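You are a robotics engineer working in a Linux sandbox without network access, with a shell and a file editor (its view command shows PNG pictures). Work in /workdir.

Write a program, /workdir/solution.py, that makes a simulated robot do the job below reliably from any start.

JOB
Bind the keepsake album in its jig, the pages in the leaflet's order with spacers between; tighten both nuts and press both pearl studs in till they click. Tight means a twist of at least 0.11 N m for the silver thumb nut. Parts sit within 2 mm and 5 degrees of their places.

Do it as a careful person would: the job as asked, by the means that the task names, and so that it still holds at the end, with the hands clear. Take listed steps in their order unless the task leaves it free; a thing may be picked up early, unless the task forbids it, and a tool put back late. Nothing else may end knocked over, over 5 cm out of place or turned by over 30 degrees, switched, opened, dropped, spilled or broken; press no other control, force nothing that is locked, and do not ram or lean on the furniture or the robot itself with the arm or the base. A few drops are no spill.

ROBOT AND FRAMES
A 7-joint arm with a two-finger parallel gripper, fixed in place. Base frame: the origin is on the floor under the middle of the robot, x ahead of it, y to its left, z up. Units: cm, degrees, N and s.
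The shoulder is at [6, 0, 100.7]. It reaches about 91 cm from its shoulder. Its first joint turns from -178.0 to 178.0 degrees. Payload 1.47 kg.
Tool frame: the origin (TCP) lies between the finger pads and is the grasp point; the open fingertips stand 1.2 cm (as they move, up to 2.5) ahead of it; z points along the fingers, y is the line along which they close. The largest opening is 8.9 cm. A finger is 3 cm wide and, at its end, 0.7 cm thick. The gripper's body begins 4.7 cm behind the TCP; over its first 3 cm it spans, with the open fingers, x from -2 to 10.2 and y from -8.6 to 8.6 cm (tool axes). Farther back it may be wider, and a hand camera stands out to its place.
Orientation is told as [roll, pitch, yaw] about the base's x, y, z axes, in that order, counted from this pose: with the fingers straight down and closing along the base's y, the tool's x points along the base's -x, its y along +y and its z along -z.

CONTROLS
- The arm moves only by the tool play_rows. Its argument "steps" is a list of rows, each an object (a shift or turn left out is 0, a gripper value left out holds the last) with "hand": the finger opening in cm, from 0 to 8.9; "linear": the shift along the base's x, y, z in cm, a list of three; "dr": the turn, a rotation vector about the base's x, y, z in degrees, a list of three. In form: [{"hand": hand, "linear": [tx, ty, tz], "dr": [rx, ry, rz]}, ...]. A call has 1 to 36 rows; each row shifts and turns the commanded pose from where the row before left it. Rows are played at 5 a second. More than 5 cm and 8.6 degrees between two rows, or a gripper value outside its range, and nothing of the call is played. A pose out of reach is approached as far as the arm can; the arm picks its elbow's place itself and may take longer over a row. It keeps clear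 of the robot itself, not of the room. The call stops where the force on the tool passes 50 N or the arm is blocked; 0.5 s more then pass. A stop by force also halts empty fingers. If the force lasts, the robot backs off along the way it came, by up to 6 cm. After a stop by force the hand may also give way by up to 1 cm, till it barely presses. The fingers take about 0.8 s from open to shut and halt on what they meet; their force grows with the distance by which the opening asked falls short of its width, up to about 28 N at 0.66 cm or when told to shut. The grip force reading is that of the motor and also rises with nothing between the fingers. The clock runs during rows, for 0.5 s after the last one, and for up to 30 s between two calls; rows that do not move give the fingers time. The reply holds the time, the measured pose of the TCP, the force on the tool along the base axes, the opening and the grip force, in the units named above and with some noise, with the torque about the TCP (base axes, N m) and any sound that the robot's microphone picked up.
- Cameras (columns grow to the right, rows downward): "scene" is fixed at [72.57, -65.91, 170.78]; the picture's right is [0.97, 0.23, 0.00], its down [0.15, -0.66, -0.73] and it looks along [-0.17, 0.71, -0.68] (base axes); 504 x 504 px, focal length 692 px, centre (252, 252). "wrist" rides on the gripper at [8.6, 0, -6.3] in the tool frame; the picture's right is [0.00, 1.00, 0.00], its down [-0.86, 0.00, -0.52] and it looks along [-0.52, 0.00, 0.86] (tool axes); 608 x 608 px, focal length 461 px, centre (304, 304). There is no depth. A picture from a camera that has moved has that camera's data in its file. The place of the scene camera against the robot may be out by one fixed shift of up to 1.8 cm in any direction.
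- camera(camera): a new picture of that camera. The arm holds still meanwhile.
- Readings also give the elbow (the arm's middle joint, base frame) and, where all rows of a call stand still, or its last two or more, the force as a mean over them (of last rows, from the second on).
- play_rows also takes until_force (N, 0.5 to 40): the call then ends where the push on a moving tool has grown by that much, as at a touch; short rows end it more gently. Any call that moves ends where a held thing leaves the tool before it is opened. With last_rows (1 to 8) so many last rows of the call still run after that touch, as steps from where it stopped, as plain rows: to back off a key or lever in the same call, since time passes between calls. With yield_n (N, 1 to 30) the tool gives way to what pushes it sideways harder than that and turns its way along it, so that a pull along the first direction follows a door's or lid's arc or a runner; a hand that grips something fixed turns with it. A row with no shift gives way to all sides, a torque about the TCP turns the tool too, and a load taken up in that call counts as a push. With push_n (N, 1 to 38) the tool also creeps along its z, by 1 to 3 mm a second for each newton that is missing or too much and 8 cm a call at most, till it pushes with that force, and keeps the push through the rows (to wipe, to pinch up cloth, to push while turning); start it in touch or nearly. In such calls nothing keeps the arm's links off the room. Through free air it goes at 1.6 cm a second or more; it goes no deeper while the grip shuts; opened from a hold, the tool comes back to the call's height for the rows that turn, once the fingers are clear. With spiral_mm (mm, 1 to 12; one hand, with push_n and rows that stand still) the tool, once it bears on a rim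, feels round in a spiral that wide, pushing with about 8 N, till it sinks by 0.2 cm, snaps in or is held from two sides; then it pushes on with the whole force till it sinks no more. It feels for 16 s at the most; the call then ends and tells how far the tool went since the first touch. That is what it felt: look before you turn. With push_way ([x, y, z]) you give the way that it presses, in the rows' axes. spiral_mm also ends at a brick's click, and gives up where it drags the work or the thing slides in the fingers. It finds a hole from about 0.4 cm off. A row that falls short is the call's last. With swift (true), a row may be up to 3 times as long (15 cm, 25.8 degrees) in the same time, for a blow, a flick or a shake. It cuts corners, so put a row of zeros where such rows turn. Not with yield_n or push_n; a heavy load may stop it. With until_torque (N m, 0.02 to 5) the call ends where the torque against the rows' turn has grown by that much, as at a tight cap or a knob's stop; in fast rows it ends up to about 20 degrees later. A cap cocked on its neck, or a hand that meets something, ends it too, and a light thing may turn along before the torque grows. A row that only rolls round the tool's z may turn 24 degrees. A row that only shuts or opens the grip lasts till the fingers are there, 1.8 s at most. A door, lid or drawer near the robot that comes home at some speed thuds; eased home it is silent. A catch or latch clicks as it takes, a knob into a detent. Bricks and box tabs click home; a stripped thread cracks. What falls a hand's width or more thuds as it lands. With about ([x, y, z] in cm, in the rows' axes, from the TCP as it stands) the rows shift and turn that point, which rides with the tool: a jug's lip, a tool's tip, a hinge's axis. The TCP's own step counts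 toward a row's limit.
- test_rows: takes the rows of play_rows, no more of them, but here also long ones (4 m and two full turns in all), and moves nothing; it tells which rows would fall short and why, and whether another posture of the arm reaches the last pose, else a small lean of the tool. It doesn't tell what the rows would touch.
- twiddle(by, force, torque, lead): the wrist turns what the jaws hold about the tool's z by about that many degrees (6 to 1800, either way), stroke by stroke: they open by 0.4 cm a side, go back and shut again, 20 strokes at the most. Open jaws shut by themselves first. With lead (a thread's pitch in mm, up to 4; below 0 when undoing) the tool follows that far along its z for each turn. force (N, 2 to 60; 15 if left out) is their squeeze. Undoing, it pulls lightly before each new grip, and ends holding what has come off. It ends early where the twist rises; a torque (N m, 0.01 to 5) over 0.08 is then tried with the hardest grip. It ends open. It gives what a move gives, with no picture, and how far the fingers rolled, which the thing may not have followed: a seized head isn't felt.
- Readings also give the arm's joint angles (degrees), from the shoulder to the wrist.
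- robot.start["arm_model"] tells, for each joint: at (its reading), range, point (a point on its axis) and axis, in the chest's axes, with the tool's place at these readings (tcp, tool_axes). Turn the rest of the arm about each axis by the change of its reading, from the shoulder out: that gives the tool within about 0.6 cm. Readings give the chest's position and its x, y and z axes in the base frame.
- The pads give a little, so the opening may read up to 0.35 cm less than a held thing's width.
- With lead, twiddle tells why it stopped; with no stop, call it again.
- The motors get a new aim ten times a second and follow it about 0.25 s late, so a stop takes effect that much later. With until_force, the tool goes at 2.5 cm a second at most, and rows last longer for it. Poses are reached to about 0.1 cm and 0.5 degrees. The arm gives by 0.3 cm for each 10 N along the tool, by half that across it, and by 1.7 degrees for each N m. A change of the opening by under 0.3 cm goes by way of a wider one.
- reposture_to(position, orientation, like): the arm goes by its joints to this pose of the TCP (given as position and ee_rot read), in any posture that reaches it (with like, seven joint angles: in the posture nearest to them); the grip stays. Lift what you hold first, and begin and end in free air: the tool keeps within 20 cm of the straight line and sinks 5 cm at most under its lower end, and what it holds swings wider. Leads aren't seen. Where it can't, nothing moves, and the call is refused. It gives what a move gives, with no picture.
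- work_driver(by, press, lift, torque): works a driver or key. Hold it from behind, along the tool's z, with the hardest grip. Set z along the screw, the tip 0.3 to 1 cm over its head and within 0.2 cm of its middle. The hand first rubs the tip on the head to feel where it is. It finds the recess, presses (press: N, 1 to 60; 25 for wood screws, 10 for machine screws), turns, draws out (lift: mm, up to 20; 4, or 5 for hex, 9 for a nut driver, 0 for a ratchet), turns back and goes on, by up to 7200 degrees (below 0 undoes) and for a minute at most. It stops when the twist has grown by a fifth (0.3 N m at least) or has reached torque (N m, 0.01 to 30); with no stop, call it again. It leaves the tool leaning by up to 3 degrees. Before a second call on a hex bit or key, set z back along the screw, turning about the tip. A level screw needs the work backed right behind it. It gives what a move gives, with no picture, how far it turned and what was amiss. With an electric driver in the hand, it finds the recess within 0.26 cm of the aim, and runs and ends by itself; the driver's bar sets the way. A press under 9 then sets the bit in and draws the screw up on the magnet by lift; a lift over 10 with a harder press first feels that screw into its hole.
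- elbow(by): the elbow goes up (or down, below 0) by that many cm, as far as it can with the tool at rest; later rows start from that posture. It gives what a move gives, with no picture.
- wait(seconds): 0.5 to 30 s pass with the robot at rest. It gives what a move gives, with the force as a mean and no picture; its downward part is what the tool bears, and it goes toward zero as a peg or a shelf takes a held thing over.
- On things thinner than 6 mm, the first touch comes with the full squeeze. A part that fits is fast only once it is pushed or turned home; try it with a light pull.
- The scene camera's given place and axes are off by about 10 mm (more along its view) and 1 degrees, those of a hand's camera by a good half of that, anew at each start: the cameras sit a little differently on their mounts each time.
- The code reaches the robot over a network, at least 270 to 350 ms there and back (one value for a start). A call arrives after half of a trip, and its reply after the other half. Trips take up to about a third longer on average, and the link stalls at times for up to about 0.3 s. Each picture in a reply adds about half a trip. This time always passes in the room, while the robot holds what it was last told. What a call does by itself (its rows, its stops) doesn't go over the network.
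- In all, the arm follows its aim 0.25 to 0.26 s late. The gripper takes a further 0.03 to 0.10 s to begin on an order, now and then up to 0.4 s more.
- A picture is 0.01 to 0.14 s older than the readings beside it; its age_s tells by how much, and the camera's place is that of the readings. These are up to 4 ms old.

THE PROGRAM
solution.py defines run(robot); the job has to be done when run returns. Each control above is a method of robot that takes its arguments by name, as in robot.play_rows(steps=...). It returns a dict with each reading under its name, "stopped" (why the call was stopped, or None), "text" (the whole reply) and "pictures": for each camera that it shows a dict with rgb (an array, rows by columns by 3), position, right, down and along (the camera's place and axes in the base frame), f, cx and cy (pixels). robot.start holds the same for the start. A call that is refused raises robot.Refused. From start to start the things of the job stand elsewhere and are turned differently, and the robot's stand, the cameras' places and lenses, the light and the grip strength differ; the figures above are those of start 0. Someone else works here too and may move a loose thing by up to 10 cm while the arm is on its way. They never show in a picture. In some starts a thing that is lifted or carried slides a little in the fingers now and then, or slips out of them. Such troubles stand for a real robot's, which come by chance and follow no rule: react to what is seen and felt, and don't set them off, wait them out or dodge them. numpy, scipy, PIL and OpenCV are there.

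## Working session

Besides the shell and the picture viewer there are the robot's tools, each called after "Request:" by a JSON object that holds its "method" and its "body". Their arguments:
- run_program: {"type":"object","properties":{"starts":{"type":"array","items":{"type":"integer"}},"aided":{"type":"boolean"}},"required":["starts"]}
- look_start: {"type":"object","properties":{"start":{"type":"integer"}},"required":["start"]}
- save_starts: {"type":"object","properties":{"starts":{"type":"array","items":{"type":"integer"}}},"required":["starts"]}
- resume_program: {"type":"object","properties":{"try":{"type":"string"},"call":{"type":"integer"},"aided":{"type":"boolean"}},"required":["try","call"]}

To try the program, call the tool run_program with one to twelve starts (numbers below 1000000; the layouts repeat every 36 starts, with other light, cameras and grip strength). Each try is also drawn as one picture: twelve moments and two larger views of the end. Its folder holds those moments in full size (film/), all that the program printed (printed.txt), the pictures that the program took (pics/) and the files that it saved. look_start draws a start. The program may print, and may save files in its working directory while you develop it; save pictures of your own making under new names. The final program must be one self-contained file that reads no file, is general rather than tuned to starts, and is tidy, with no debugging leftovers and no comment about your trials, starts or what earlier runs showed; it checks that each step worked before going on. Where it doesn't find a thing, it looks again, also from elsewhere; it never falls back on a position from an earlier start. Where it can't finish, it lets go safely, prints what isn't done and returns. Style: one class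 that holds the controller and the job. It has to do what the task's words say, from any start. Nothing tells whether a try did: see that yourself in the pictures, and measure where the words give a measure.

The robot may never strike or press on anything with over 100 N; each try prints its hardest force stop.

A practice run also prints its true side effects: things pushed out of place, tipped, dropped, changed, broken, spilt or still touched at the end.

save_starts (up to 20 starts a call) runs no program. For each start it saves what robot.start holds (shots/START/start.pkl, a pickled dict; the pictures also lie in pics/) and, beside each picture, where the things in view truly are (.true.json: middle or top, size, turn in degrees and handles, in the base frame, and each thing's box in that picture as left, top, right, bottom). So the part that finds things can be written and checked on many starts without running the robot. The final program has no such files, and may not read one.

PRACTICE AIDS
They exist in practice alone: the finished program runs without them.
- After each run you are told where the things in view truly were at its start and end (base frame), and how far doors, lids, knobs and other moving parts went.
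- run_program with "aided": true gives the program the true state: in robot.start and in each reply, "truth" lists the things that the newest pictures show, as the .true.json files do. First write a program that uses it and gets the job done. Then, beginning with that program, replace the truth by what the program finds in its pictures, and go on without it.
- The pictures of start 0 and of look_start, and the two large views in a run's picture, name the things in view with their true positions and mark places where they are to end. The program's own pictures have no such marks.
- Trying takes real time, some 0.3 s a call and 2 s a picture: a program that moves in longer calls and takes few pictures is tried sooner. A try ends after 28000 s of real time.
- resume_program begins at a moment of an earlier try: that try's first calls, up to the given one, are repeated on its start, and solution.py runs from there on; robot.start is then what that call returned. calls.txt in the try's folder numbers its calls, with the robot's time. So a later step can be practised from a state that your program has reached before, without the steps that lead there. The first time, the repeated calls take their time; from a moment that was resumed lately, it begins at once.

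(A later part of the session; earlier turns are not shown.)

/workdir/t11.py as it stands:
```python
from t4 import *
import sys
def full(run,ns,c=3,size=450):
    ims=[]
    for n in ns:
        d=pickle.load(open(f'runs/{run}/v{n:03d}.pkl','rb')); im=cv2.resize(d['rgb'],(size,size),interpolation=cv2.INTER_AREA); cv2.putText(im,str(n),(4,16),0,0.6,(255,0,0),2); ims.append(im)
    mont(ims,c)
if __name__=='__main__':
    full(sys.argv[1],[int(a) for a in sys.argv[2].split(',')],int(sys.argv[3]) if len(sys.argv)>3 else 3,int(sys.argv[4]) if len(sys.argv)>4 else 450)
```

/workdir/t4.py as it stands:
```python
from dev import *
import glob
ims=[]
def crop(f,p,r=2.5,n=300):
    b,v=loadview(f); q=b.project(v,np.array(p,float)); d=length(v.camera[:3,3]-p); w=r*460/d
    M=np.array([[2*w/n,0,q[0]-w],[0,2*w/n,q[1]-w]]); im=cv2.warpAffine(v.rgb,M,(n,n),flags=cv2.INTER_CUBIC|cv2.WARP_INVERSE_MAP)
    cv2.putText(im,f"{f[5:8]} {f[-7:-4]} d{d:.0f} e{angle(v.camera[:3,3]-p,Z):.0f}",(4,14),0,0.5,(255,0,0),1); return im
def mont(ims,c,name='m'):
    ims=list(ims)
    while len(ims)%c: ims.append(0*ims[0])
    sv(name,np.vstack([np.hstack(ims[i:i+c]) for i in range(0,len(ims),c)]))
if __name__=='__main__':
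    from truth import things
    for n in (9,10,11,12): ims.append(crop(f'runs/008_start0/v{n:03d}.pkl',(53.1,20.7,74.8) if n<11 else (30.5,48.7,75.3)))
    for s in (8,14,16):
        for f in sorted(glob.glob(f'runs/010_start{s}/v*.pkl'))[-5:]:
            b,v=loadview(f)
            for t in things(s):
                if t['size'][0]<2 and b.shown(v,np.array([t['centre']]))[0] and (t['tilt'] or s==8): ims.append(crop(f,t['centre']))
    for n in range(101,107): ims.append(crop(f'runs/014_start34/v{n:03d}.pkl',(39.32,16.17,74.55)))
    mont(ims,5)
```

Request:
{"method": "run_program", "body": {"starts": [173,176,177,178,179,197,192,194,186,211,181,184], "aided": true}}

```text
start 173: the program ran to its end; ended at 1442 s after 357 calls; force stops 0; side effects: none; picture: runs/040_start173/film.png
truly, at the start (base frame, cm): spacer strip middle [20.8, 28.2, 75.8], turned -43.0 degrees; pink page middle [67.7, -2.4, 75.9], turned -37.0 degrees; spacer strip middle [23.5, 31.1, 75.8], turned -43.0 degrees; yellow page middle [61.7, 12.3, 75.9], turned -37.0 degrees; spacer strip middle [26.2, 34.1, 75.8], turned -43.0 degrees; green page middle [62.8, -9.0, 75.9], turned -37.0 degrees; spacer strip middle [29.0, 37.0, 75.8], turned -43.0 degrees; blue page middle [56.8, 5.7, 75.9], turned -37.0 degrees; spacer strip middle [31.7, 39.9, 75.8], turned -43.0 degrees; purple page middle [51.9, -0.8, 75.9], turned -37.0 degrees; spacer strip middle [34.4, 42.9, 75.8], turned -43.0 degrees; front cover middle [77.4, 3.7, 75.8], turned -24.0 degrees; silver thumb nut middle [39.9, 19.5, 74.5], turned 135.0 degrees; pearl stud middle [41.5, 36.8, 74.8], turned -111.0 degrees; silver thumb nut middle [40.4, 49.7, 74.5], turned 56.0 degrees; pearl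 stud middle [36.0, 31.1, 74.8], turned -37.0 degrees
truly, at the end (base frame, cm): pink page middle [45.3, 25.1, 75.7], turned -45.0 degrees; yellow page middle [45.3, 25.2, 76.3], turned -45.0 degrees; spacer strip middle [46.6, 26.4, 76.5], turned -45.0 degrees; green page middle [41.4, 22.1, 75.5], turned -47.0 degrees; spacer strip middle [29.0, 37.0, 75.8], turned -43.0 degrees; blue page middle [56.8, 5.7, 75.9], turned -37.0 degrees; spacer strip middle [31.7, 39.9, 75.8], turned -43.0 degrees; purple page middle [51.9, -0.8, 75.9], turned -37.0 degrees; spacer strip middle [34.4, 42.9, 75.8], turned -43.0 degrees; front cover middle [77.4, 3.7, 75.8], turned -24.0 degrees; silver thumb nut middle [39.7, 19.3, 74.5], turned 133.0 degrees; pearl stud middle [41.5, 36.8, 74.8], turned -111.0 degrees; silver thumb nut middle [40.4, 49.7, 74.5], turned 56.0 degrees; pearl stud middle [36.0, 31.1, 74.8], turned -37.0 degrees; back cover middle [45.3, 25.1, 77.2], turned -45.0 degrees; album leaflet middle [61.5, 37.2, 87.3], turned -45.0 degrees
Stopped, since a green page could not be picked up. Not done: stacking the album, tightening the nuts, pressing in the studs, seating the album in its jig.
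t 1441.7 {'spacer': 1, 'pink page': 2, 'green page': 2}

start 176: the program ran to its end; ended at 2861 s after 1033 calls; force stops 2, the hardest at 64 N; side effects: none; picture: runs/040_start176/film.png
truly, at the start (base frame, cm): spacer strip middle [26.1, 23.5, 75.8], turned -37.0 degrees; pink page middle [69.5, -6.3, 75.9], turned -48.0 degrees; spacer strip middle [28.5, 26.7, 75.8], turned -37.0 degrees; yellow page middle [66.6, 9.4, 75.9], turned -48.0 degrees; spacer strip middle [30.9, 29.8, 75.8], turned -37.0 degrees; green page middle [63.4, -11.7, 75.9], turned -48.0 degrees; spacer strip middle [33.4, 33.0, 75.8], turned -37.0 degrees; blue page middle [60.5, 3.9, 75.9], turned -48.0 degrees; spacer strip middle [35.8, 36.2, 75.8], turned -37.0 degrees; purple page middle [54.4, -1.6, 75.9], turned -48.0 degrees; spacer strip middle [38.2, 39.4, 75.8], turned -37.0 degrees; front cover middle [41.5, 12.5, 74.2], turned -166.0 degrees; silver thumb nut middle [45.9, 53.3, 74.5], turned -2.0 degrees; pearl stud middle [42.5, 51.5, 74.8], turned -129.0 degrees; silver thumb nut middle [35.4, 20.3, 74.5], turned -112.0 degrees; pearl stud middle [46.6, 31.5, 74.8], turned 144.0 degrees
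truly, at the end (base frame, cm): pink page middle [48.8, 21.7, 75.7], turned -44.0 degrees; spacer strip middle [50.1, 23.1, 75.8], turned -45.0 degrees; yellow page middle [48.9, 21.7, 76.3], turned -45.0 degrees; green page middle [48.8, 21.7, 76.9], turned -45.0 degrees; blue page middle [48.8, 21.7, 77.6], turned -45.0 degrees; purple page middle [48.8, 21.7, 78.2], turned -45.0 degrees; front cover middle [48.8, 21.8, 78.7], turned -45.0 degrees; silver thumb nut middle [52.7, 20.5, 79.4], turned 176.0 degrees; pearl stud middle [51.0, 18.4, 79.4], turned -66.0 degrees; silver thumb nut middle [47.6, 25.6, 79.4], turned 155.0 degrees; pearl stud middle [45.4, 23.9, 79.4], turned -82.0 degrees; back cover middle [48.8, 21.7, 77.2], turned -45.0 degrees; spacer rest middle [29.7, 33.3, 74.8], turned -37.0 degrees; album leaflet middle [66.2, 28.6, 87.3], turned -44.0 degrees
The album is bound.
t 2860.6 {'pink page': 2, 'yellow page': 2, 'spacer': 2, 'blue page': 2, 'front cover': 2, 'pearl stud': 2}

start 177: the program ran to its end; ended at 1102 s after 411 calls; force stops 0; side effects: album back was pushed out of place; picture: runs/040_start177/film.png
truly, at the start (base frame, cm): spacer strip middle [30.8, 34.0, 75.8], turned -45.0 degrees; pink page middle [68.7, 8.4, 75.9], turned -51.0 degrees; spacer strip middle [33.6, 36.8, 75.8], turned -45.0 degrees; yellow page middle [66.5, 24.2, 75.9], turned -51.0 degrees; spacer strip middle [36.4, 39.7, 75.8], turned -45.0 degrees; green page middle [62.3, 3.3, 75.9], turned -51.0 degrees; spacer strip middle [39.2, 42.5, 75.8], turned -45.0 degrees; blue page middle [60.1, 19.0, 75.9], turned -51.0 degrees; spacer strip middle [42.1, 45.3, 75.8], turned -45.0 degrees; purple page middle [53.8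, 13.9, 75.9], turned -51.0 degrees; spacer strip middle [44.9, 48.2, 75.8], turned -45.0 degrees; front cover middle [78.5, 16.5, 74.9], turned -142.0 degrees; silver thumb nut middle [42.5, 29.9, 74.5], turned 11.0 degrees; pearl stud middle [54.1, 40.3, 74.8], turned 31.0 degrees; silver thumb nut middle [29.5, 53.5, 74.5], turned 109.0 degrees; pearl stud middle [43.9, 24.1, 74.8], turned -162.0 degrees
truly, at the end (base frame, cm): spacer strip middle [72.2, -1.7, 74.6], turned 45.0 degrees; pink page middle [73.5, -3.0, 75.1], turned 45.0 degrees; spacer strip middle [72.1, -1.6, 75.2], turned 45.0 degrees; yellow page middle [73.5, -3.0, 75.7], turned 45.0 degrees; spacer strip middle [73.8, -4.0, 76.3], turned 44.0 degrees; green page middle [52.3, 32.2, 75.3], turned -46.0 degrees; spacer strip middle [72.2, -1.7, 75.9], turned 45.0 degrees; blue page middle [60.1, 19.0, 75.9], turned -51.0 degrees; spacer strip middle [42.1, 45.3, 75.8], turned -45.0 degrees; purple page middle [53.8, 13.9, 75.9], turned -51.0 degrees; spacer strip middle [44.9, 48.2, 75.8], turned -45.0 degrees; front cover middle [78.5, 16.5, 74.9], turned -142.0 degrees; silver thumb nut middle [42.5, 29.9, 74.5], turned 11.0 degrees; pearl stud middle [54.1, 40.3, 74.8], turned 31.0 degrees; silver thumb nut middle [29.5, 53.5, 74.5], turned 109.0 degrees; pearl stud middle [43.9, 24.1, 74.8], turned -162.0 degrees
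Stopped, since no green page was found. Not done: stacking the album, tightening the nuts, pressing in the studs, seating the album in its jig.
t 1101.6 {'spacer': 1, 'green page': 2}

start 178: the program ran to its end; ended at 774 s after 133 calls; force stops 0; side effects: none; picture: runs/040_start178/film.png
truly, at the start (base frame, cm): spacer strip middle [27.2, 30.5, 75.8], turned -45.0 degrees; pink page middle [74.6, -1.3, 75.9], turned -33.0 degrees; spacer strip middle [30.0, 33.3, 75.8], turned -45.0 degrees; yellow page middle [67.9, 16.7, 75.9], turned -45.0 degrees; spacer strip middle [32.9, 36.1, 75.8], turned -45.0 degrees; green page middle [65.8, -4.5, 75.9], turned -45.0 degrees; spacer strip middle [35.7, 39.0, 75.8], turned -45.0 degrees; blue page middle [58.9, 15.2, 75.8], turned 141.0 degrees; spacer strip middle [38.5, 41.8, 75.8], turned -45.0 degrees; purple page middle [56.2, 5.2, 75.9], turned -45.0 degrees; spacer strip middle [41.4, 44.6, 75.8], turned -45.0 degrees; front cover middle [79.3, 8.9, 75.8], turned -45.0 degrees; silver thumb nut middle [33.3, 21.5, 74.5], turned -74.0 degrees; pearl stud middle [21.7, 44.8, 74.8], turned -30.0 degrees; silver thumb nut middle [52.6, 33.9, 74.5], turned -107.0 degrees; pearl stud middle [42.2, 55.7, 74.8], turned 35.0 degrees
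truly, at the end (base frame, cm): spacer strip middle [47.3, 28.2, 75.6], turned -45.0 degrees; pink page middle [46.9, 23.8, 75.2], turned -45.0 degrees; spacer strip middle [50.1, 30.0, 75.2], turned -45.0 degrees; yellow page middle [67.9, 16.7, 75.9], turned -45.0 degrees; spacer strip middle [32.9, 36.1, 75.8], turned -45.0 degrees; green page middle [65.8, -4.5, 75.9], turned -45.0 degrees; spacer strip middle [35.7, 39.0, 75.8], turned -45.0 degrees; blue page middle [58.9, 15.2, 75.8], turned 141.0 degrees; spacer strip middle [38.5, 41.8, 75.8], turned -45.0 degrees; purple page middle [56.2, 5.2, 75.9], turned -45.0 degrees; spacer strip middle [41.4, 44.6, 75.8], turned -45.0 degrees; front cover middle [79.3, 8.9, 75.8], turned -45.0 degrees; silver thumb nut middle [33.3, 21.5, 74.5], turned -74.0 degrees; pearl stud middle [21.7, 44.8, 74.8], turned -30.0 degrees; silver thumb nut middle [52.6, 33.9, 74.5], turned -107.0 degrees; pearl stud middle [42.2, 55.7, 74.8], turned 35.0 degrees
Stopped, since a pink page could not be picked up. Not done: stacking the album, tightening the nuts, pressing in the studs, seating the album in its jig.
t 773.4 {'spacer': 1, 'pink page': 2}

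start 179: the program ran to its end; ended at 1086 s after 229 calls; force stops 0; side effects: none; picture: runs/040_start179/film.png
truly, at the start (base frame, cm): spacer strip middle [39.2, 24.5, 75.8], turned -37.0 degrees; pink page middle [77.4, -0.7, 75.9], turned -47.0 degrees; spacer strip middle [41.6, 27.7, 75.8], turned -37.0 degrees; yellow page middle [74.2, 14.9, 75.9], turned -47.0 degrees; spacer strip middle [44.1, 30.8, 75.8], turned -37.0 degrees; green page middle [68.3, -2.1, 75.9], turned 135.0 degrees; spacer strip middle [46.5, 34.0, 75.8], turned -37.0 degrees; blue page middle [68.2, 9.3, 75.9], turned -47.0 degrees; spacer strip middle [48.9, 37.2, 75.8], turned -37.0 degrees; purple page middle [58.2, 6.1, 75.9], turned 165.0 degrees; spacer strip middle [51.4, 40.4, 75.8], turned -37.0 degrees; front cover middle [86.7, 6.0, 75.5], turned -80.0 degrees; silver thumb nut middle [47.7, 12.9, 74.5], turned -17.0 degrees; pearl stud middle [54.9, 52.5, 74.8], turned -77.0 degrees; silver thumb nut middle [49.8, 49.1, 74.5], turned 53.0 degrees; spacer rest middle [42.8, 34.3, 74.8], turned -37.0 degrees
truly, at the end (base frame, cm): spacer strip middle [59.3, 25.8, 75.6], turned -47.0 degrees; pink page middle [59.4, 25.5, 77.9], turned -50.0 degrees; spacer strip middle [60.7, 26.5, 75.2], turned -46.0 degrees; yellow page middle [74.2, 14.9, 75.9], turned -47.0 degrees; spacer strip middle [44.1, 30.8, 75.8], turned -37.0 degrees; green page middle [68.3, -2.1, 75.9], turned 135.0 degrees; spacer strip middle [46.5, 34.0, 75.8], turned -37.0 degrees; blue page middle [68.2, 9.3, 75.9], turned -47.0 degrees; spacer strip middle [48.9, 37.2, 75.8], turned -37.0 degrees; purple page middle [58.2, 6.1, 75.9], turned 165.0 degrees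; spacer strip middle [51.4, 40.4, 75.8], turned -37.0 degrees; front cover middle [86.7, 6.0, 75.5], turned -80.0 degrees; silver thumb nut middle [47.7, 12.9, 74.5], turned -17.0 degrees; pearl stud middle [54.9, 52.5, 74.8], turned -77.0 degrees; silver thumb nut middle [49.8, 49.1, 74.5], turned 53.0 degrees; spacer rest middle [42.8, 34.3, 74.8], turned -37.0 degrees
Stopped, since a pink page could not be picked up. Not done: stacking the album, tightening the nuts, pressing in the studs, seating the album in its jig.
t 1085.5 {'spacer': 1, 'pink page': 2}

start 197: the program ran to its end; ended at 1041 s after 399 calls; force stops 0; side effects: none; picture: runs/040_start197/film.png
truly, at the start (base frame, cm): spacer strip middle [31.2, 17.4, 75.8], turned -52.0 degrees; pink page middle [77.9, -12.4, 75.9], turned -50.0 degrees; spacer strip middle [34.3, 19.8, 75.8], turned -52.0 degrees; yellow page middle [70.9, 5.4, 75.9], turned -45.0 degrees; spacer strip middle [37.5, 22.3, 75.8], turned -52.0 degrees; green page middle [68.7, -15.8, 75.9], turned -45.0 degrees; spacer strip middle [40.6, 24.8, 75.8], turned -52.0 degrees; blue page middle [65.0, -0.3, 75.9], turned -45.0 degrees; spacer strip middle [43.7, 27.3, 75.8], turned -52.0 degrees; purple page middle [59.2, -6.1, 75.9], turned -45.0 degrees; spacer strip middle [46.9, 29.8, 75.8], turned -52.0 degrees; front cover middle [86.3, -0.8, 74.7], turned -170.0 degrees; silver thumb nut middle [49.9, 2.2, 74.5], turned -146.0 degrees; pearl stud middle [47.9, 8.2, 74.8], turned 168.0 degrees; silver thumb nut middle [56.9, 21.4, 74.5], turned -174.0 degrees; pearl stud middle [44.8, 14.7, 74.8], turned 161.0 degrees
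truly, at the end (base frame, cm): pink page middle [55.9, 14.6, 75.9], turned -45.0 degrees; spacer strip middle [54.0, 14.7, 76.3], turned -45.0 degrees; yellow page middle [55.9, 14.5, 76.8], turned -45.0 degrees; spacer strip middle [46.8, 17.0, 74.7], turned -64.0 degrees; green page middle [68.7, -15.8, 75.9], turned -45.0 degrees; spacer strip middle [57.2, 15.9, 76.1], turned -45.0 degrees; blue page middle [65.0, -0.3, 75.9], turned -45.0 degrees; spacer strip middle [43.7, 27.3, 75.8], turned -52.0 degrees; purple page middle [59.2, -6.1, 75.9], turned -45.0 degrees; spacer strip middle [46.9, 29.8, 75.8], turned -52.0 degrees; front cover middle [86.3, -0.8, 74.7], turned -170.0 degrees; silver thumb nut middle [49.9, 2.2, 74.5], turned -146.0 degrees; pearl stud middle [47.9, 8.2, 74.8], turned 168.0 degrees; silver thumb nut middle [56.9, 21.4, 74.5], turned -174.0 degrees; pearl stud middle [44.8, 14.7, 74.8], turned 161.0 degrees; spacer rest middle [37.1, 26.0, 74.8], turned -52.0 degrees
Stopped, since a yellow page would not go onto the posts. Not done: stacking the album, tightening the nuts, pressing in the studs, seating the album in its jig.
t 1041.1 {'pink page': 2, 'spacer': 2, 'yellow page': 2}

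start 192: the program ran to its end; ended at 2862 s after 1004 calls; force stops 0; side effects: none; picture: runs/040_start192/film.png
truly, at the start (base frame, cm): spacer strip middle [27.2, 23.4, 75.8], turned -45.0 degrees; pink page middle [69.2, -3.5, 75.9], turned -42.0 degrees; spacer strip middle [30.0, 26.2, 75.8], turned -45.0 degrees; yellow page middle [64.4, 11.6, 75.9], turned -42.0 degrees; spacer strip middle [32.9, 29.1, 75.8], turned -45.0 degrees; green page middle [63.7, -9.7, 75.9], turned -42.0 degrees; spacer strip middle [35.7, 31.9, 75.8], turned -45.0 degrees; blue page middle [59.0, 5.5, 75.9], turned -42.0 degrees; spacer strip middle [38.5, 34.7, 75.8], turned -45.0 degrees; purple page middle [53.6, -0.6, 75.9], turned -42.0 degrees; spacer strip middle [41.4, 37.6, 75.8], turned -45.0 degrees; front cover middle [82.4, 1.1, 75.4], turned 6.0 degrees; silver thumb nut middle [42.8, 8.1, 74.5], turned -50.0 degrees; pearl stud middle [21.6, 22.9, 74.8], turned -150.0 degrees; silver thumb nut middle [25.0, 42.4, 74.5], turned 26.0 degrees; pearl stud middle [19.5, 26.8, 74.8], turned -96.0 degrees
truly, at the end (base frame, cm): spacer strip middle [50.1, 23.0, 75.2], turned -44.0 degrees; pink page middle [48.8, 21.6, 75.7], turned -44.0 degrees; yellow page middle [48.9, 21.6, 76.3], turned -44.0 degrees; spacer strip middle [50.1, 23.0, 75.8], turned -44.0 degrees; green page middle [48.8, 21.7, 76.9], turned -45.0 degrees; blue page middle [48.8, 21.7, 77.6], turned -45.0 degrees; purple page middle [48.8, 21.7, 78.2], turned -45.0 degrees; front cover middle [48.8, 21.7, 78.7], turned -45.0 degrees; silver thumb nut middle [47.6, 25.5, 79.4], turned 158.0 degrees; pearl stud middle [48.1, 23.3, 79.6], turned 168.0 degrees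; silver thumb nut middle [52.7, 20.4, 79.4], turned -91.0 degrees; pearl stud middle [45.4, 23.8, 79.4], turned -90.0 degrees; back cover middle [48.8, 21.6, 77.2], turned -45.0 degrees; spacer rest middle [32.1, 32.7, 74.8], turned -45.0 degrees; album leaflet middle [63.1, 35.6, 87.3], turned -45.0 degrees; page rest middle [64.1, 1.0, 74.8], turned -42.0 degrees
Stopped, since no pearl stud was found. Not done: pressing in the studs, seating the album in its jig.
t 2861.4 {'spacer': 2, 'purple page': 2, 'pearl stud': 2}

start 194: the program ran to its end; ended at 1070 s after 276 calls; force stops 0; side effects: none; picture: runs/040_start194/film.png
truly, at the start (base frame, cm): spacer strip middle [30.8, 26.9, 75.8], turned -45.0 degrees; pink page middle [68.8, 1.1, 75.9], turned -51.0 degrees; spacer strip middle [33.6, 29.8, 75.8], turned -45.0 degrees; yellow page middle [66.7, 16.8, 75.9], turned -51.0 degrees; spacer strip middle [36.4, 32.6, 75.8], turned -45.0 degrees; green page middle [60.8, -4.3, 75.9], turned 113.0 degrees; spacer strip middle [39.2, 35.4, 75.8], turned -45.0 degrees; blue page middle [60.3, 11.7, 75.9], turned -51.0 degrees; spacer strip middle [42.1, 38.3, 75.8], turned -45.0 degrees; purple page middle [53.9, 6.6, 75.9], turned -51.0 degrees; spacer strip middle [44.9, 41.1, 75.8], turned -45.0 degrees; front cover middle [80.0, 8.7, 75.2], turned 73.0 degrees; silver thumb nut middle [36.0, 50.2, 74.8], turned -119.0 degrees; pearl stud middle [45.1, 47.8, 74.8], turned 119.0 degrees; silver thumb nut middle [45.6, 23.4, 74.5], turned 61.0 degrees; pearl stud middle [50.3, 16.2, 74.8], turned -94.0 degrees
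truly, at the end (base frame, cm): pink page middle [52.3, 25.3, 75.7], turned -45.0 degrees; yellow page middle [52.3, 25.3, 76.3], turned -45.0 degrees; green page middle [52.3, 25.3, 77.0], turned -45.0 degrees; spacer strip middle [53.6, 26.6, 77.1], turned -45.0 degrees; blue page middle [51.1, 21.0, 76.1], turned -45.0 degrees; spacer strip middle [42.1, 38.3, 75.8], turned -45.0 degrees; purple page middle [53.9, 6.6, 75.9], turned -51.0 degrees; spacer strip middle [44.9, 41.1, 75.8], turned -45.0 degrees; front cover middle [80.0, 8.7, 75.2], turned 73.0 degrees; silver thumb nut middle [36.0, 50.2, 74.8], turned -119.0 degrees; pearl stud middle [45.1, 47.8, 74.8], turned 119.0 degrees; silver thumb nut middle [45.3, 23.2, 74.6], turned 59.0 degrees; pearl stud middle [50.3, 16.2, 74.8], turned -94.0 degrees; back cover middle [52.3, 25.2, 77.2], turned -45.0 degrees; spacer rest middle [35.6, 36.2, 74.8], turned -45.0 degrees; album leaflet middle [68.6, 37.2, 87.3], turned -45.0 degrees
Stopped, since a blue page could not be picked up. Not done: stacking the album, tightening the nuts, pressing in the studs, seating the album in its jig.
t 1070.3 {'spacer': 1, 'blue page': 2}

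start 186: the program ran to its end; ended at 1546 s after 474 calls; force stops 0; side effects: none; picture: runs/040_start186/film.png
truly, at the start (base frame, cm): spacer strip middle [32.7, 37.1, 75.8], turned -41.0 degrees; pink page middle [76.2, 9.1, 75.9], turned -45.0 degrees; spacer strip middle [35.3, 40.1, 75.8], turned -41.0 degrees; yellow page middle [72.3, 24.5, 75.9], turned -45.0 degrees; spacer strip middle [37.9, 43.1, 75.8], turned -41.0 degrees; green page middle [70.4, 3.3, 75.9], turned -45.0 degrees; spacer strip middle [40.5, 46.2, 75.8], turned -41.0 degrees; blue page middle [66.6, 18.7, 75.9], turned -45.0 degrees; spacer strip middle [43.2, 49.2, 75.8], turned -41.0 degrees; purple page middle [56.4, 15.6, 75.9], turned 165.0 degrees; spacer strip middle [45.8, 52.2, 75.8], turned -41.0 degrees; front cover middle [88.5, 16.1, 75.1], turned -20.0 degrees; silver thumb nut middle [53.6, 65.7, 74.5], turned 115.0 degrees; pearl stud middle [44.3, 26.2, 74.8], turned -15.0 degrees; silver thumb nut middle [45.4, 32.8, 74.5], turned 2.0 degrees; pearl stud middle [40.0, 30.1, 74.8], turned 113.0 degrees
truly, at the end (base frame, cm): pink page middle [55.8, 35.7, 75.7], turned -45.0 degrees; yellow page middle [55.8, 35.7, 76.3], turned -45.0 degrees; green page middle [55.8, 35.7, 76.9], turned -45.0 degrees; blue page middle [55.8, 35.7, 77.6], turned -45.0 degrees; purple page middle [55.8, 35.7, 78.2], turned -46.0 degrees; spacer strip middle [57.1, 37.1, 78.3], turned -46.0 degrees; front cover middle [52.6, 33.4, 76.3], turned -46.0 degrees; silver thumb nut middle [53.6, 65.7, 74.5], turned 115.0 degrees; pearl stud middle [44.3, 26.2, 74.8], turned -15.0 degrees; silver thumb nut middle [45.4, 32.8, 74.5], turned 2.0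 degrees; pearl stud middle [40.0, 30.1, 74.8], turned 113.0 degrees; back cover middle [55.8, 35.8, 77.2], turned -45.0 degrees; spacer rest middle [36.9, 46.7, 74.8], turned -41.0 degrees
Stopped, since a front cover could not be picked up. Not done: stacking the album, tightening the nuts, pressing in the studs, seating the album in its jig.
t 1546.2 {'pink page': 2, 'spacer': 1, 'front cover': 2}

start 211: the program ran to its end; ended at 73 s after 34 calls; force stops 0; side effects: none; picture: runs/040_start211/film.png
truly, at the start (base frame, cm): spacer strip middle [41.4, 30.5, 75.8], turned -45.0 degrees; pink page middle [83.8, -0.1, 75.9], turned -42.0 degrees; spacer strip middle [44.2, 33.3, 75.8], turned -45.0 degrees; yellow page middle [79.2, 15.1, 75.9], turned -42.0 degrees; spacer strip middle [47.0, 36.1, 75.8], turned -45.0 degrees; green page middle [78.4, -6.2, 75.9], turned -42.0 degrees; spacer strip middle [49.8, 39.0, 75.8], turned -45.0 degrees; blue page middle [73.8, 9.0, 75.9], turned -42.0 degrees; spacer strip middle [52.7, 41.8, 75.8], turned -45.0 degrees; purple page middle [68.3, 2.9, 75.9], turned -42.0 degrees; spacer strip middle [55.5, 44.6, 75.8], turned -45.0 degrees; front cover middle [56.9, 20.6, 74.2], turned -11.0 degrees; silver thumb nut middle [46.3, 22.7, 74.5], turned -81.0 degrees; pearl stud middle [62.5, 59.0, 74.8], turned -91.0 degrees; silver thumb nut middle [32.2, 32.7, 74.5], turned 162.0 degrees; pearl stud middle [31.3, 41.7, 74.8], turned 67.0 degrees
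truly, at the end (base frame, cm): spacer strip middle [41.4, 30.5, 75.8], turned -45.0 degrees; pink page middle [83.8, -0.1, 75.9], turned -42.0 degrees; spacer strip middle [44.2, 33.3, 75.8], turned -45.0 degrees; yellow page middle [79.2, 15.1, 75.9], turned -42.0 degrees; spacer strip middle [47.0, 36.1, 75.8], turned -45.0 degrees; green page middle [78.4, -6.2, 75.9], turned -42.0 degrees; spacer strip middle [49.8, 39.0, 75.8], turned -45.0 degrees; blue page middle [73.8, 9.0, 75.9], turned -42.0 degrees; spacer strip middle [52.7, 41.8, 75.8], turned -45.0 degrees; purple page middle [68.3, 2.9, 75.9], turned -42.0 degrees; spacer strip middle [55.5, 44.6, 75.8], turned -45.0 degrees; front cover middle [56.9, 20.6, 74.2], turned -11.0 degrees; silver thumb nut middle [46.3, 22.7, 74.5], turned -81.0 degrees; silver thumb nut middle [32.2, 32.7, 74.5], turned 162.0 degrees; pearl stud middle [31.3, 41.7, 74.8], turned 67.0 degrees; spacer rest middle [46.2, 39.7, 74.8], turned -45.0 degrees
truly, parts that move: top left pine drawer slides from 0 (shut) to 300 (open) mm: 0 at the start, 0 to 0 on the way, 0 at the end
Stopped, since the jig was not found. Not done: stacking the album, tightening the nuts, pressing in the studs, seating the album in its jig.
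t 72.5 {}

start 181: the program ran to its end; ended at 1087 s after 343 calls; force stops 0; side effects: none; picture: runs/040_start181/film.png
truly, at the start (base frame, cm): spacer strip middle [35.2, 29.8, 75.8], turned -42.0 degrees; pink page middle [74.7, 1.4, 75.9], turned -45.0 degrees; spacer strip middle [37.9, 32.7, 75.8], turned -42.0 degrees; yellow page middle [70.8, 16.7, 75.9], turned -45.0 degrees; spacer strip middle [40.6, 35.7, 75.8], turned -42.0 degrees; green page middle [69.0, -4.5, 75.9], turned -45.0 degrees; spacer strip middle [43.3, 38.6, 75.8], turned -42.0 degrees; blue page middle [65.1, 10.9, 75.9], turned -45.0 degrees; spacer strip middle [46.0, 41.5, 75.8], turned -42.0 degrees; purple page middle [59.3, 5.1, 75.9], turned -45.0 degrees; spacer strip middle [48.7, 44.5, 75.8], turned -42.0 degrees; front cover middle [86.8, 6.4, 75.6], turned 76.0 degrees; silver thumb nut middle [45.6, 24.6, 74.5], turned -88.0 degrees; pearl stud middle [51.1, 17.5, 74.8], turned 71.0 degrees; silver thumb nut middle [57.2, 16.0, 74.5], turned -13.0 degrees; back cover middle [55.9, 28.7, 77.2], turned -45.0 degrees
truly, at the end (base frame, cm): pink page middle [56.0, 28.7, 75.7], turned -45.0 degrees; yellow page middle [56.0, 28.7, 76.3], turned -45.0 degrees; green page middle [55.9, 28.7, 76.9], turned -45.0 degrees; spacer strip middle [57.3, 30.0, 77.0], turned -45.0 degrees; blue page middle [55.9, 28.7, 77.6], turned -45.0 degrees; spacer strip middle [57.3, 30.0, 77.7], turned -45.0 degrees; purple page middle [55.9, 28.7, 78.2], turned -45.0 degrees; spacer strip middle [58.7, 31.5, 74.9], turned -45.0 degrees; front cover middle [86.9, 6.4, 75.5], turned 77.0 degrees; silver thumb nut middle [45.6, 24.6, 74.5], turned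 -88.0 degrees; pearl stud middle [51.1, 17.5, 74.8], turned 71.0 degrees; silver thumb nut middle [57.2, 16.0, 74.5], turned -13.0 degrees; back cover middle [55.9, 28.7, 77.2], turned -45.0 degrees; spacer rest middle [39.7, 39.2, 74.8], turned -42.0 degrees; album leaflet middle [72.1, 40.7, 87.3], turned -45.0 degrees
Stopped, since a spacer could not be picked up. Not done: stacking the album, tightening the nuts, pressing in the studs, seating the album in its jig.
t 1086.5 {'spacer': 2}

start 184: the program ran to its end; ended at 523 s after 205 calls; force stops 0; side effects: none; picture: runs/040_start184/film.png
truly, at the start (base frame, cm): spacer strip middle [30.8, 41.1, 75.8], turned -45.0 degrees; pink page middle [70.7, 14.4, 75.9], turned -44.0 degrees; spacer strip middle [33.6, 43.9, 75.8], turned -45.0 degrees; yellow page middle [66.5, 29.7, 75.9], turned -44.0 degrees; spacer strip middle [36.4, 46.7, 75.8], turned -45.0 degrees; green page middle [65.0, 8.4, 75.9], turned -44.0 degrees; spacer strip middle [39.2, 49.6, 75.8], turned -45.0 degrees; blue page middle [60.8, 23.8, 75.9], turned -44.0 degrees; spacer strip middle [42.1, 52.4, 75.8], turned -45.0 degrees; purple page middle [50.9, 19.9, 75.9], turned 97.0 degrees; spacer strip middle [44.9, 55.2, 75.8], turned -45.0 degrees; front cover middle [83.8, 20.1, 75.2], turned 71.0 degrees; silver thumb nut middle [41.1, 32.2, 74.5], turned -111.0 degrees; pearl stud middle [53.6, 48.3, 74.8], turned -122.0 degrees; silver thumb nut middle [23.5, 52.4, 74.5], turned -13.0 degrees; pearl stud middle [24.1, 41.2, 74.8], turned 91.0 degrees
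truly, at the end (base frame, cm): pink page middle [52.3, 39.2, 75.7], turned -45.0 degrees; spacer strip middle [53.0, 39.6, 76.1], turned -44.0 degrees; yellow page middle [66.5, 29.7, 75.9], turned -44.0 degrees; spacer strip middle [46.7, 33.6, 74.2], turned 135.0 degrees; green page middle [65.0, 8.4, 75.9], turned -44.0 degrees; spacer strip middle [39.2, 49.6, 75.8], turned -45.0 degrees; blue page middle [60.8, 23.8, 75.9], turned -44.0 degrees; spacer strip middle [42.1, 52.4, 75.8], turned -45.0 degrees; purple page middle [50.9, 19.9, 75.9], turned 97.0 degrees; spacer strip middle [44.9, 55.2, 75.8], turned -45.0 degrees; front cover middle [83.8, 20.1, 75.2], turned 71.0 degrees; silver thumb nut middle [41.1, 32.2, 74.5], turned -111.0 degrees; pearl stud middle [53.6, 48.3, 74.8], turned -122.0 degrees; pearl stud middle [24.1, 41.2, 74.8], turned 91.0 degrees; back cover middle [52.3, 39.3, 77.2], turned -45.0 degrees; page rest middle [65.8, 19.1, 74.8], turned -44.0 degrees
Stopped, since a spacer would not go onto the posts. Not done: stacking the album, tightening the nuts, pressing in the studs, seating the album in its jig.
t 522.6 {'spacer': 2}
```

```bash
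cd /workdir; sed 's/  */ /g;s/lag.*o / /' runs/040_start211/log.txt | cut -c1-150 | head -40; python t11.py 040_start211 1,2,3,5,8,10 3 330
```

```text
4 v0 go_home: [ 37. -14. -3. 116. -1. 78. -101.]
7 play [ 66.44 23.48 101.48]  8.86 [ 14 59 -5 22 27 108 -108]
7 v0 follow: FAILED path 1 None [ 14. 59. -5. 22. 27. 108. -108.]
10 play [ 59.2 25.56 100.57]  8.86 [ 22 32 -9 68 27 92 -118]
14 play [62.74 29.97 87.8 ]  8.86 [ 38 40 -15 77 11 65 -110]
17 play [64.62 30.62 90.12]  8.86 [ 48 33 -22 89 -1 47 -101]
20 play [56.08 25.13 86.98]  8.86 [ 44 19 -22 113 29 43 -74]
23 play [56.8 24.45 86.43]  8.86 [ 49 16 -23 125 38 20 -48]
26 play [58.33 23.82 87.32]  8.86 [ 64 26 -42 110 21 42 5]
28 play [58.33 23.83 87.32]  8.86 [ 57 23 -34 110 15 41 9]
31 play [62.68 30.14 87.69]  8.86 [ 52 44 -36 76 26 68 62]
33 play [62.73 30.17 87.71]  8.86 [32 39 -6 77 4 64 74]
36 play [63.56 31.65 86.12]  8.86 [ 46 53 -16 60 -13 77 90]
36 v8 calibrate: ERR TypeError("'NoneType' object is not subscriptable")
44 v8 go_home: [ 39. -14. -6. 117. -2. 78. -100.]
47 play [ 64.8 -4.44 100.77]  8.86 [ 3 34 -27 68 36 95 -122]
51 v9 go_home: [ 37. -14. -3. 117. -1. 78. -102.]
54 play [ 39.15 48.74 100.82]  8.86 [ 42 32 7 69 20 90 -114]
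59 v10 go_home: [ 39. -14. -6. 117. -1. 78. -101.]
64 play [ 54.85 -33.28 100.39]  8.86 [ -18 39 -44 66 46 100 -127]
67 play [ 54.91 -33.38 100.4 ]  8.86 [ -40 33 -6 68 26 91 -117]
72 v11 go_home: [ 36. -15. -3. 117. -1. 78. -101.]
```

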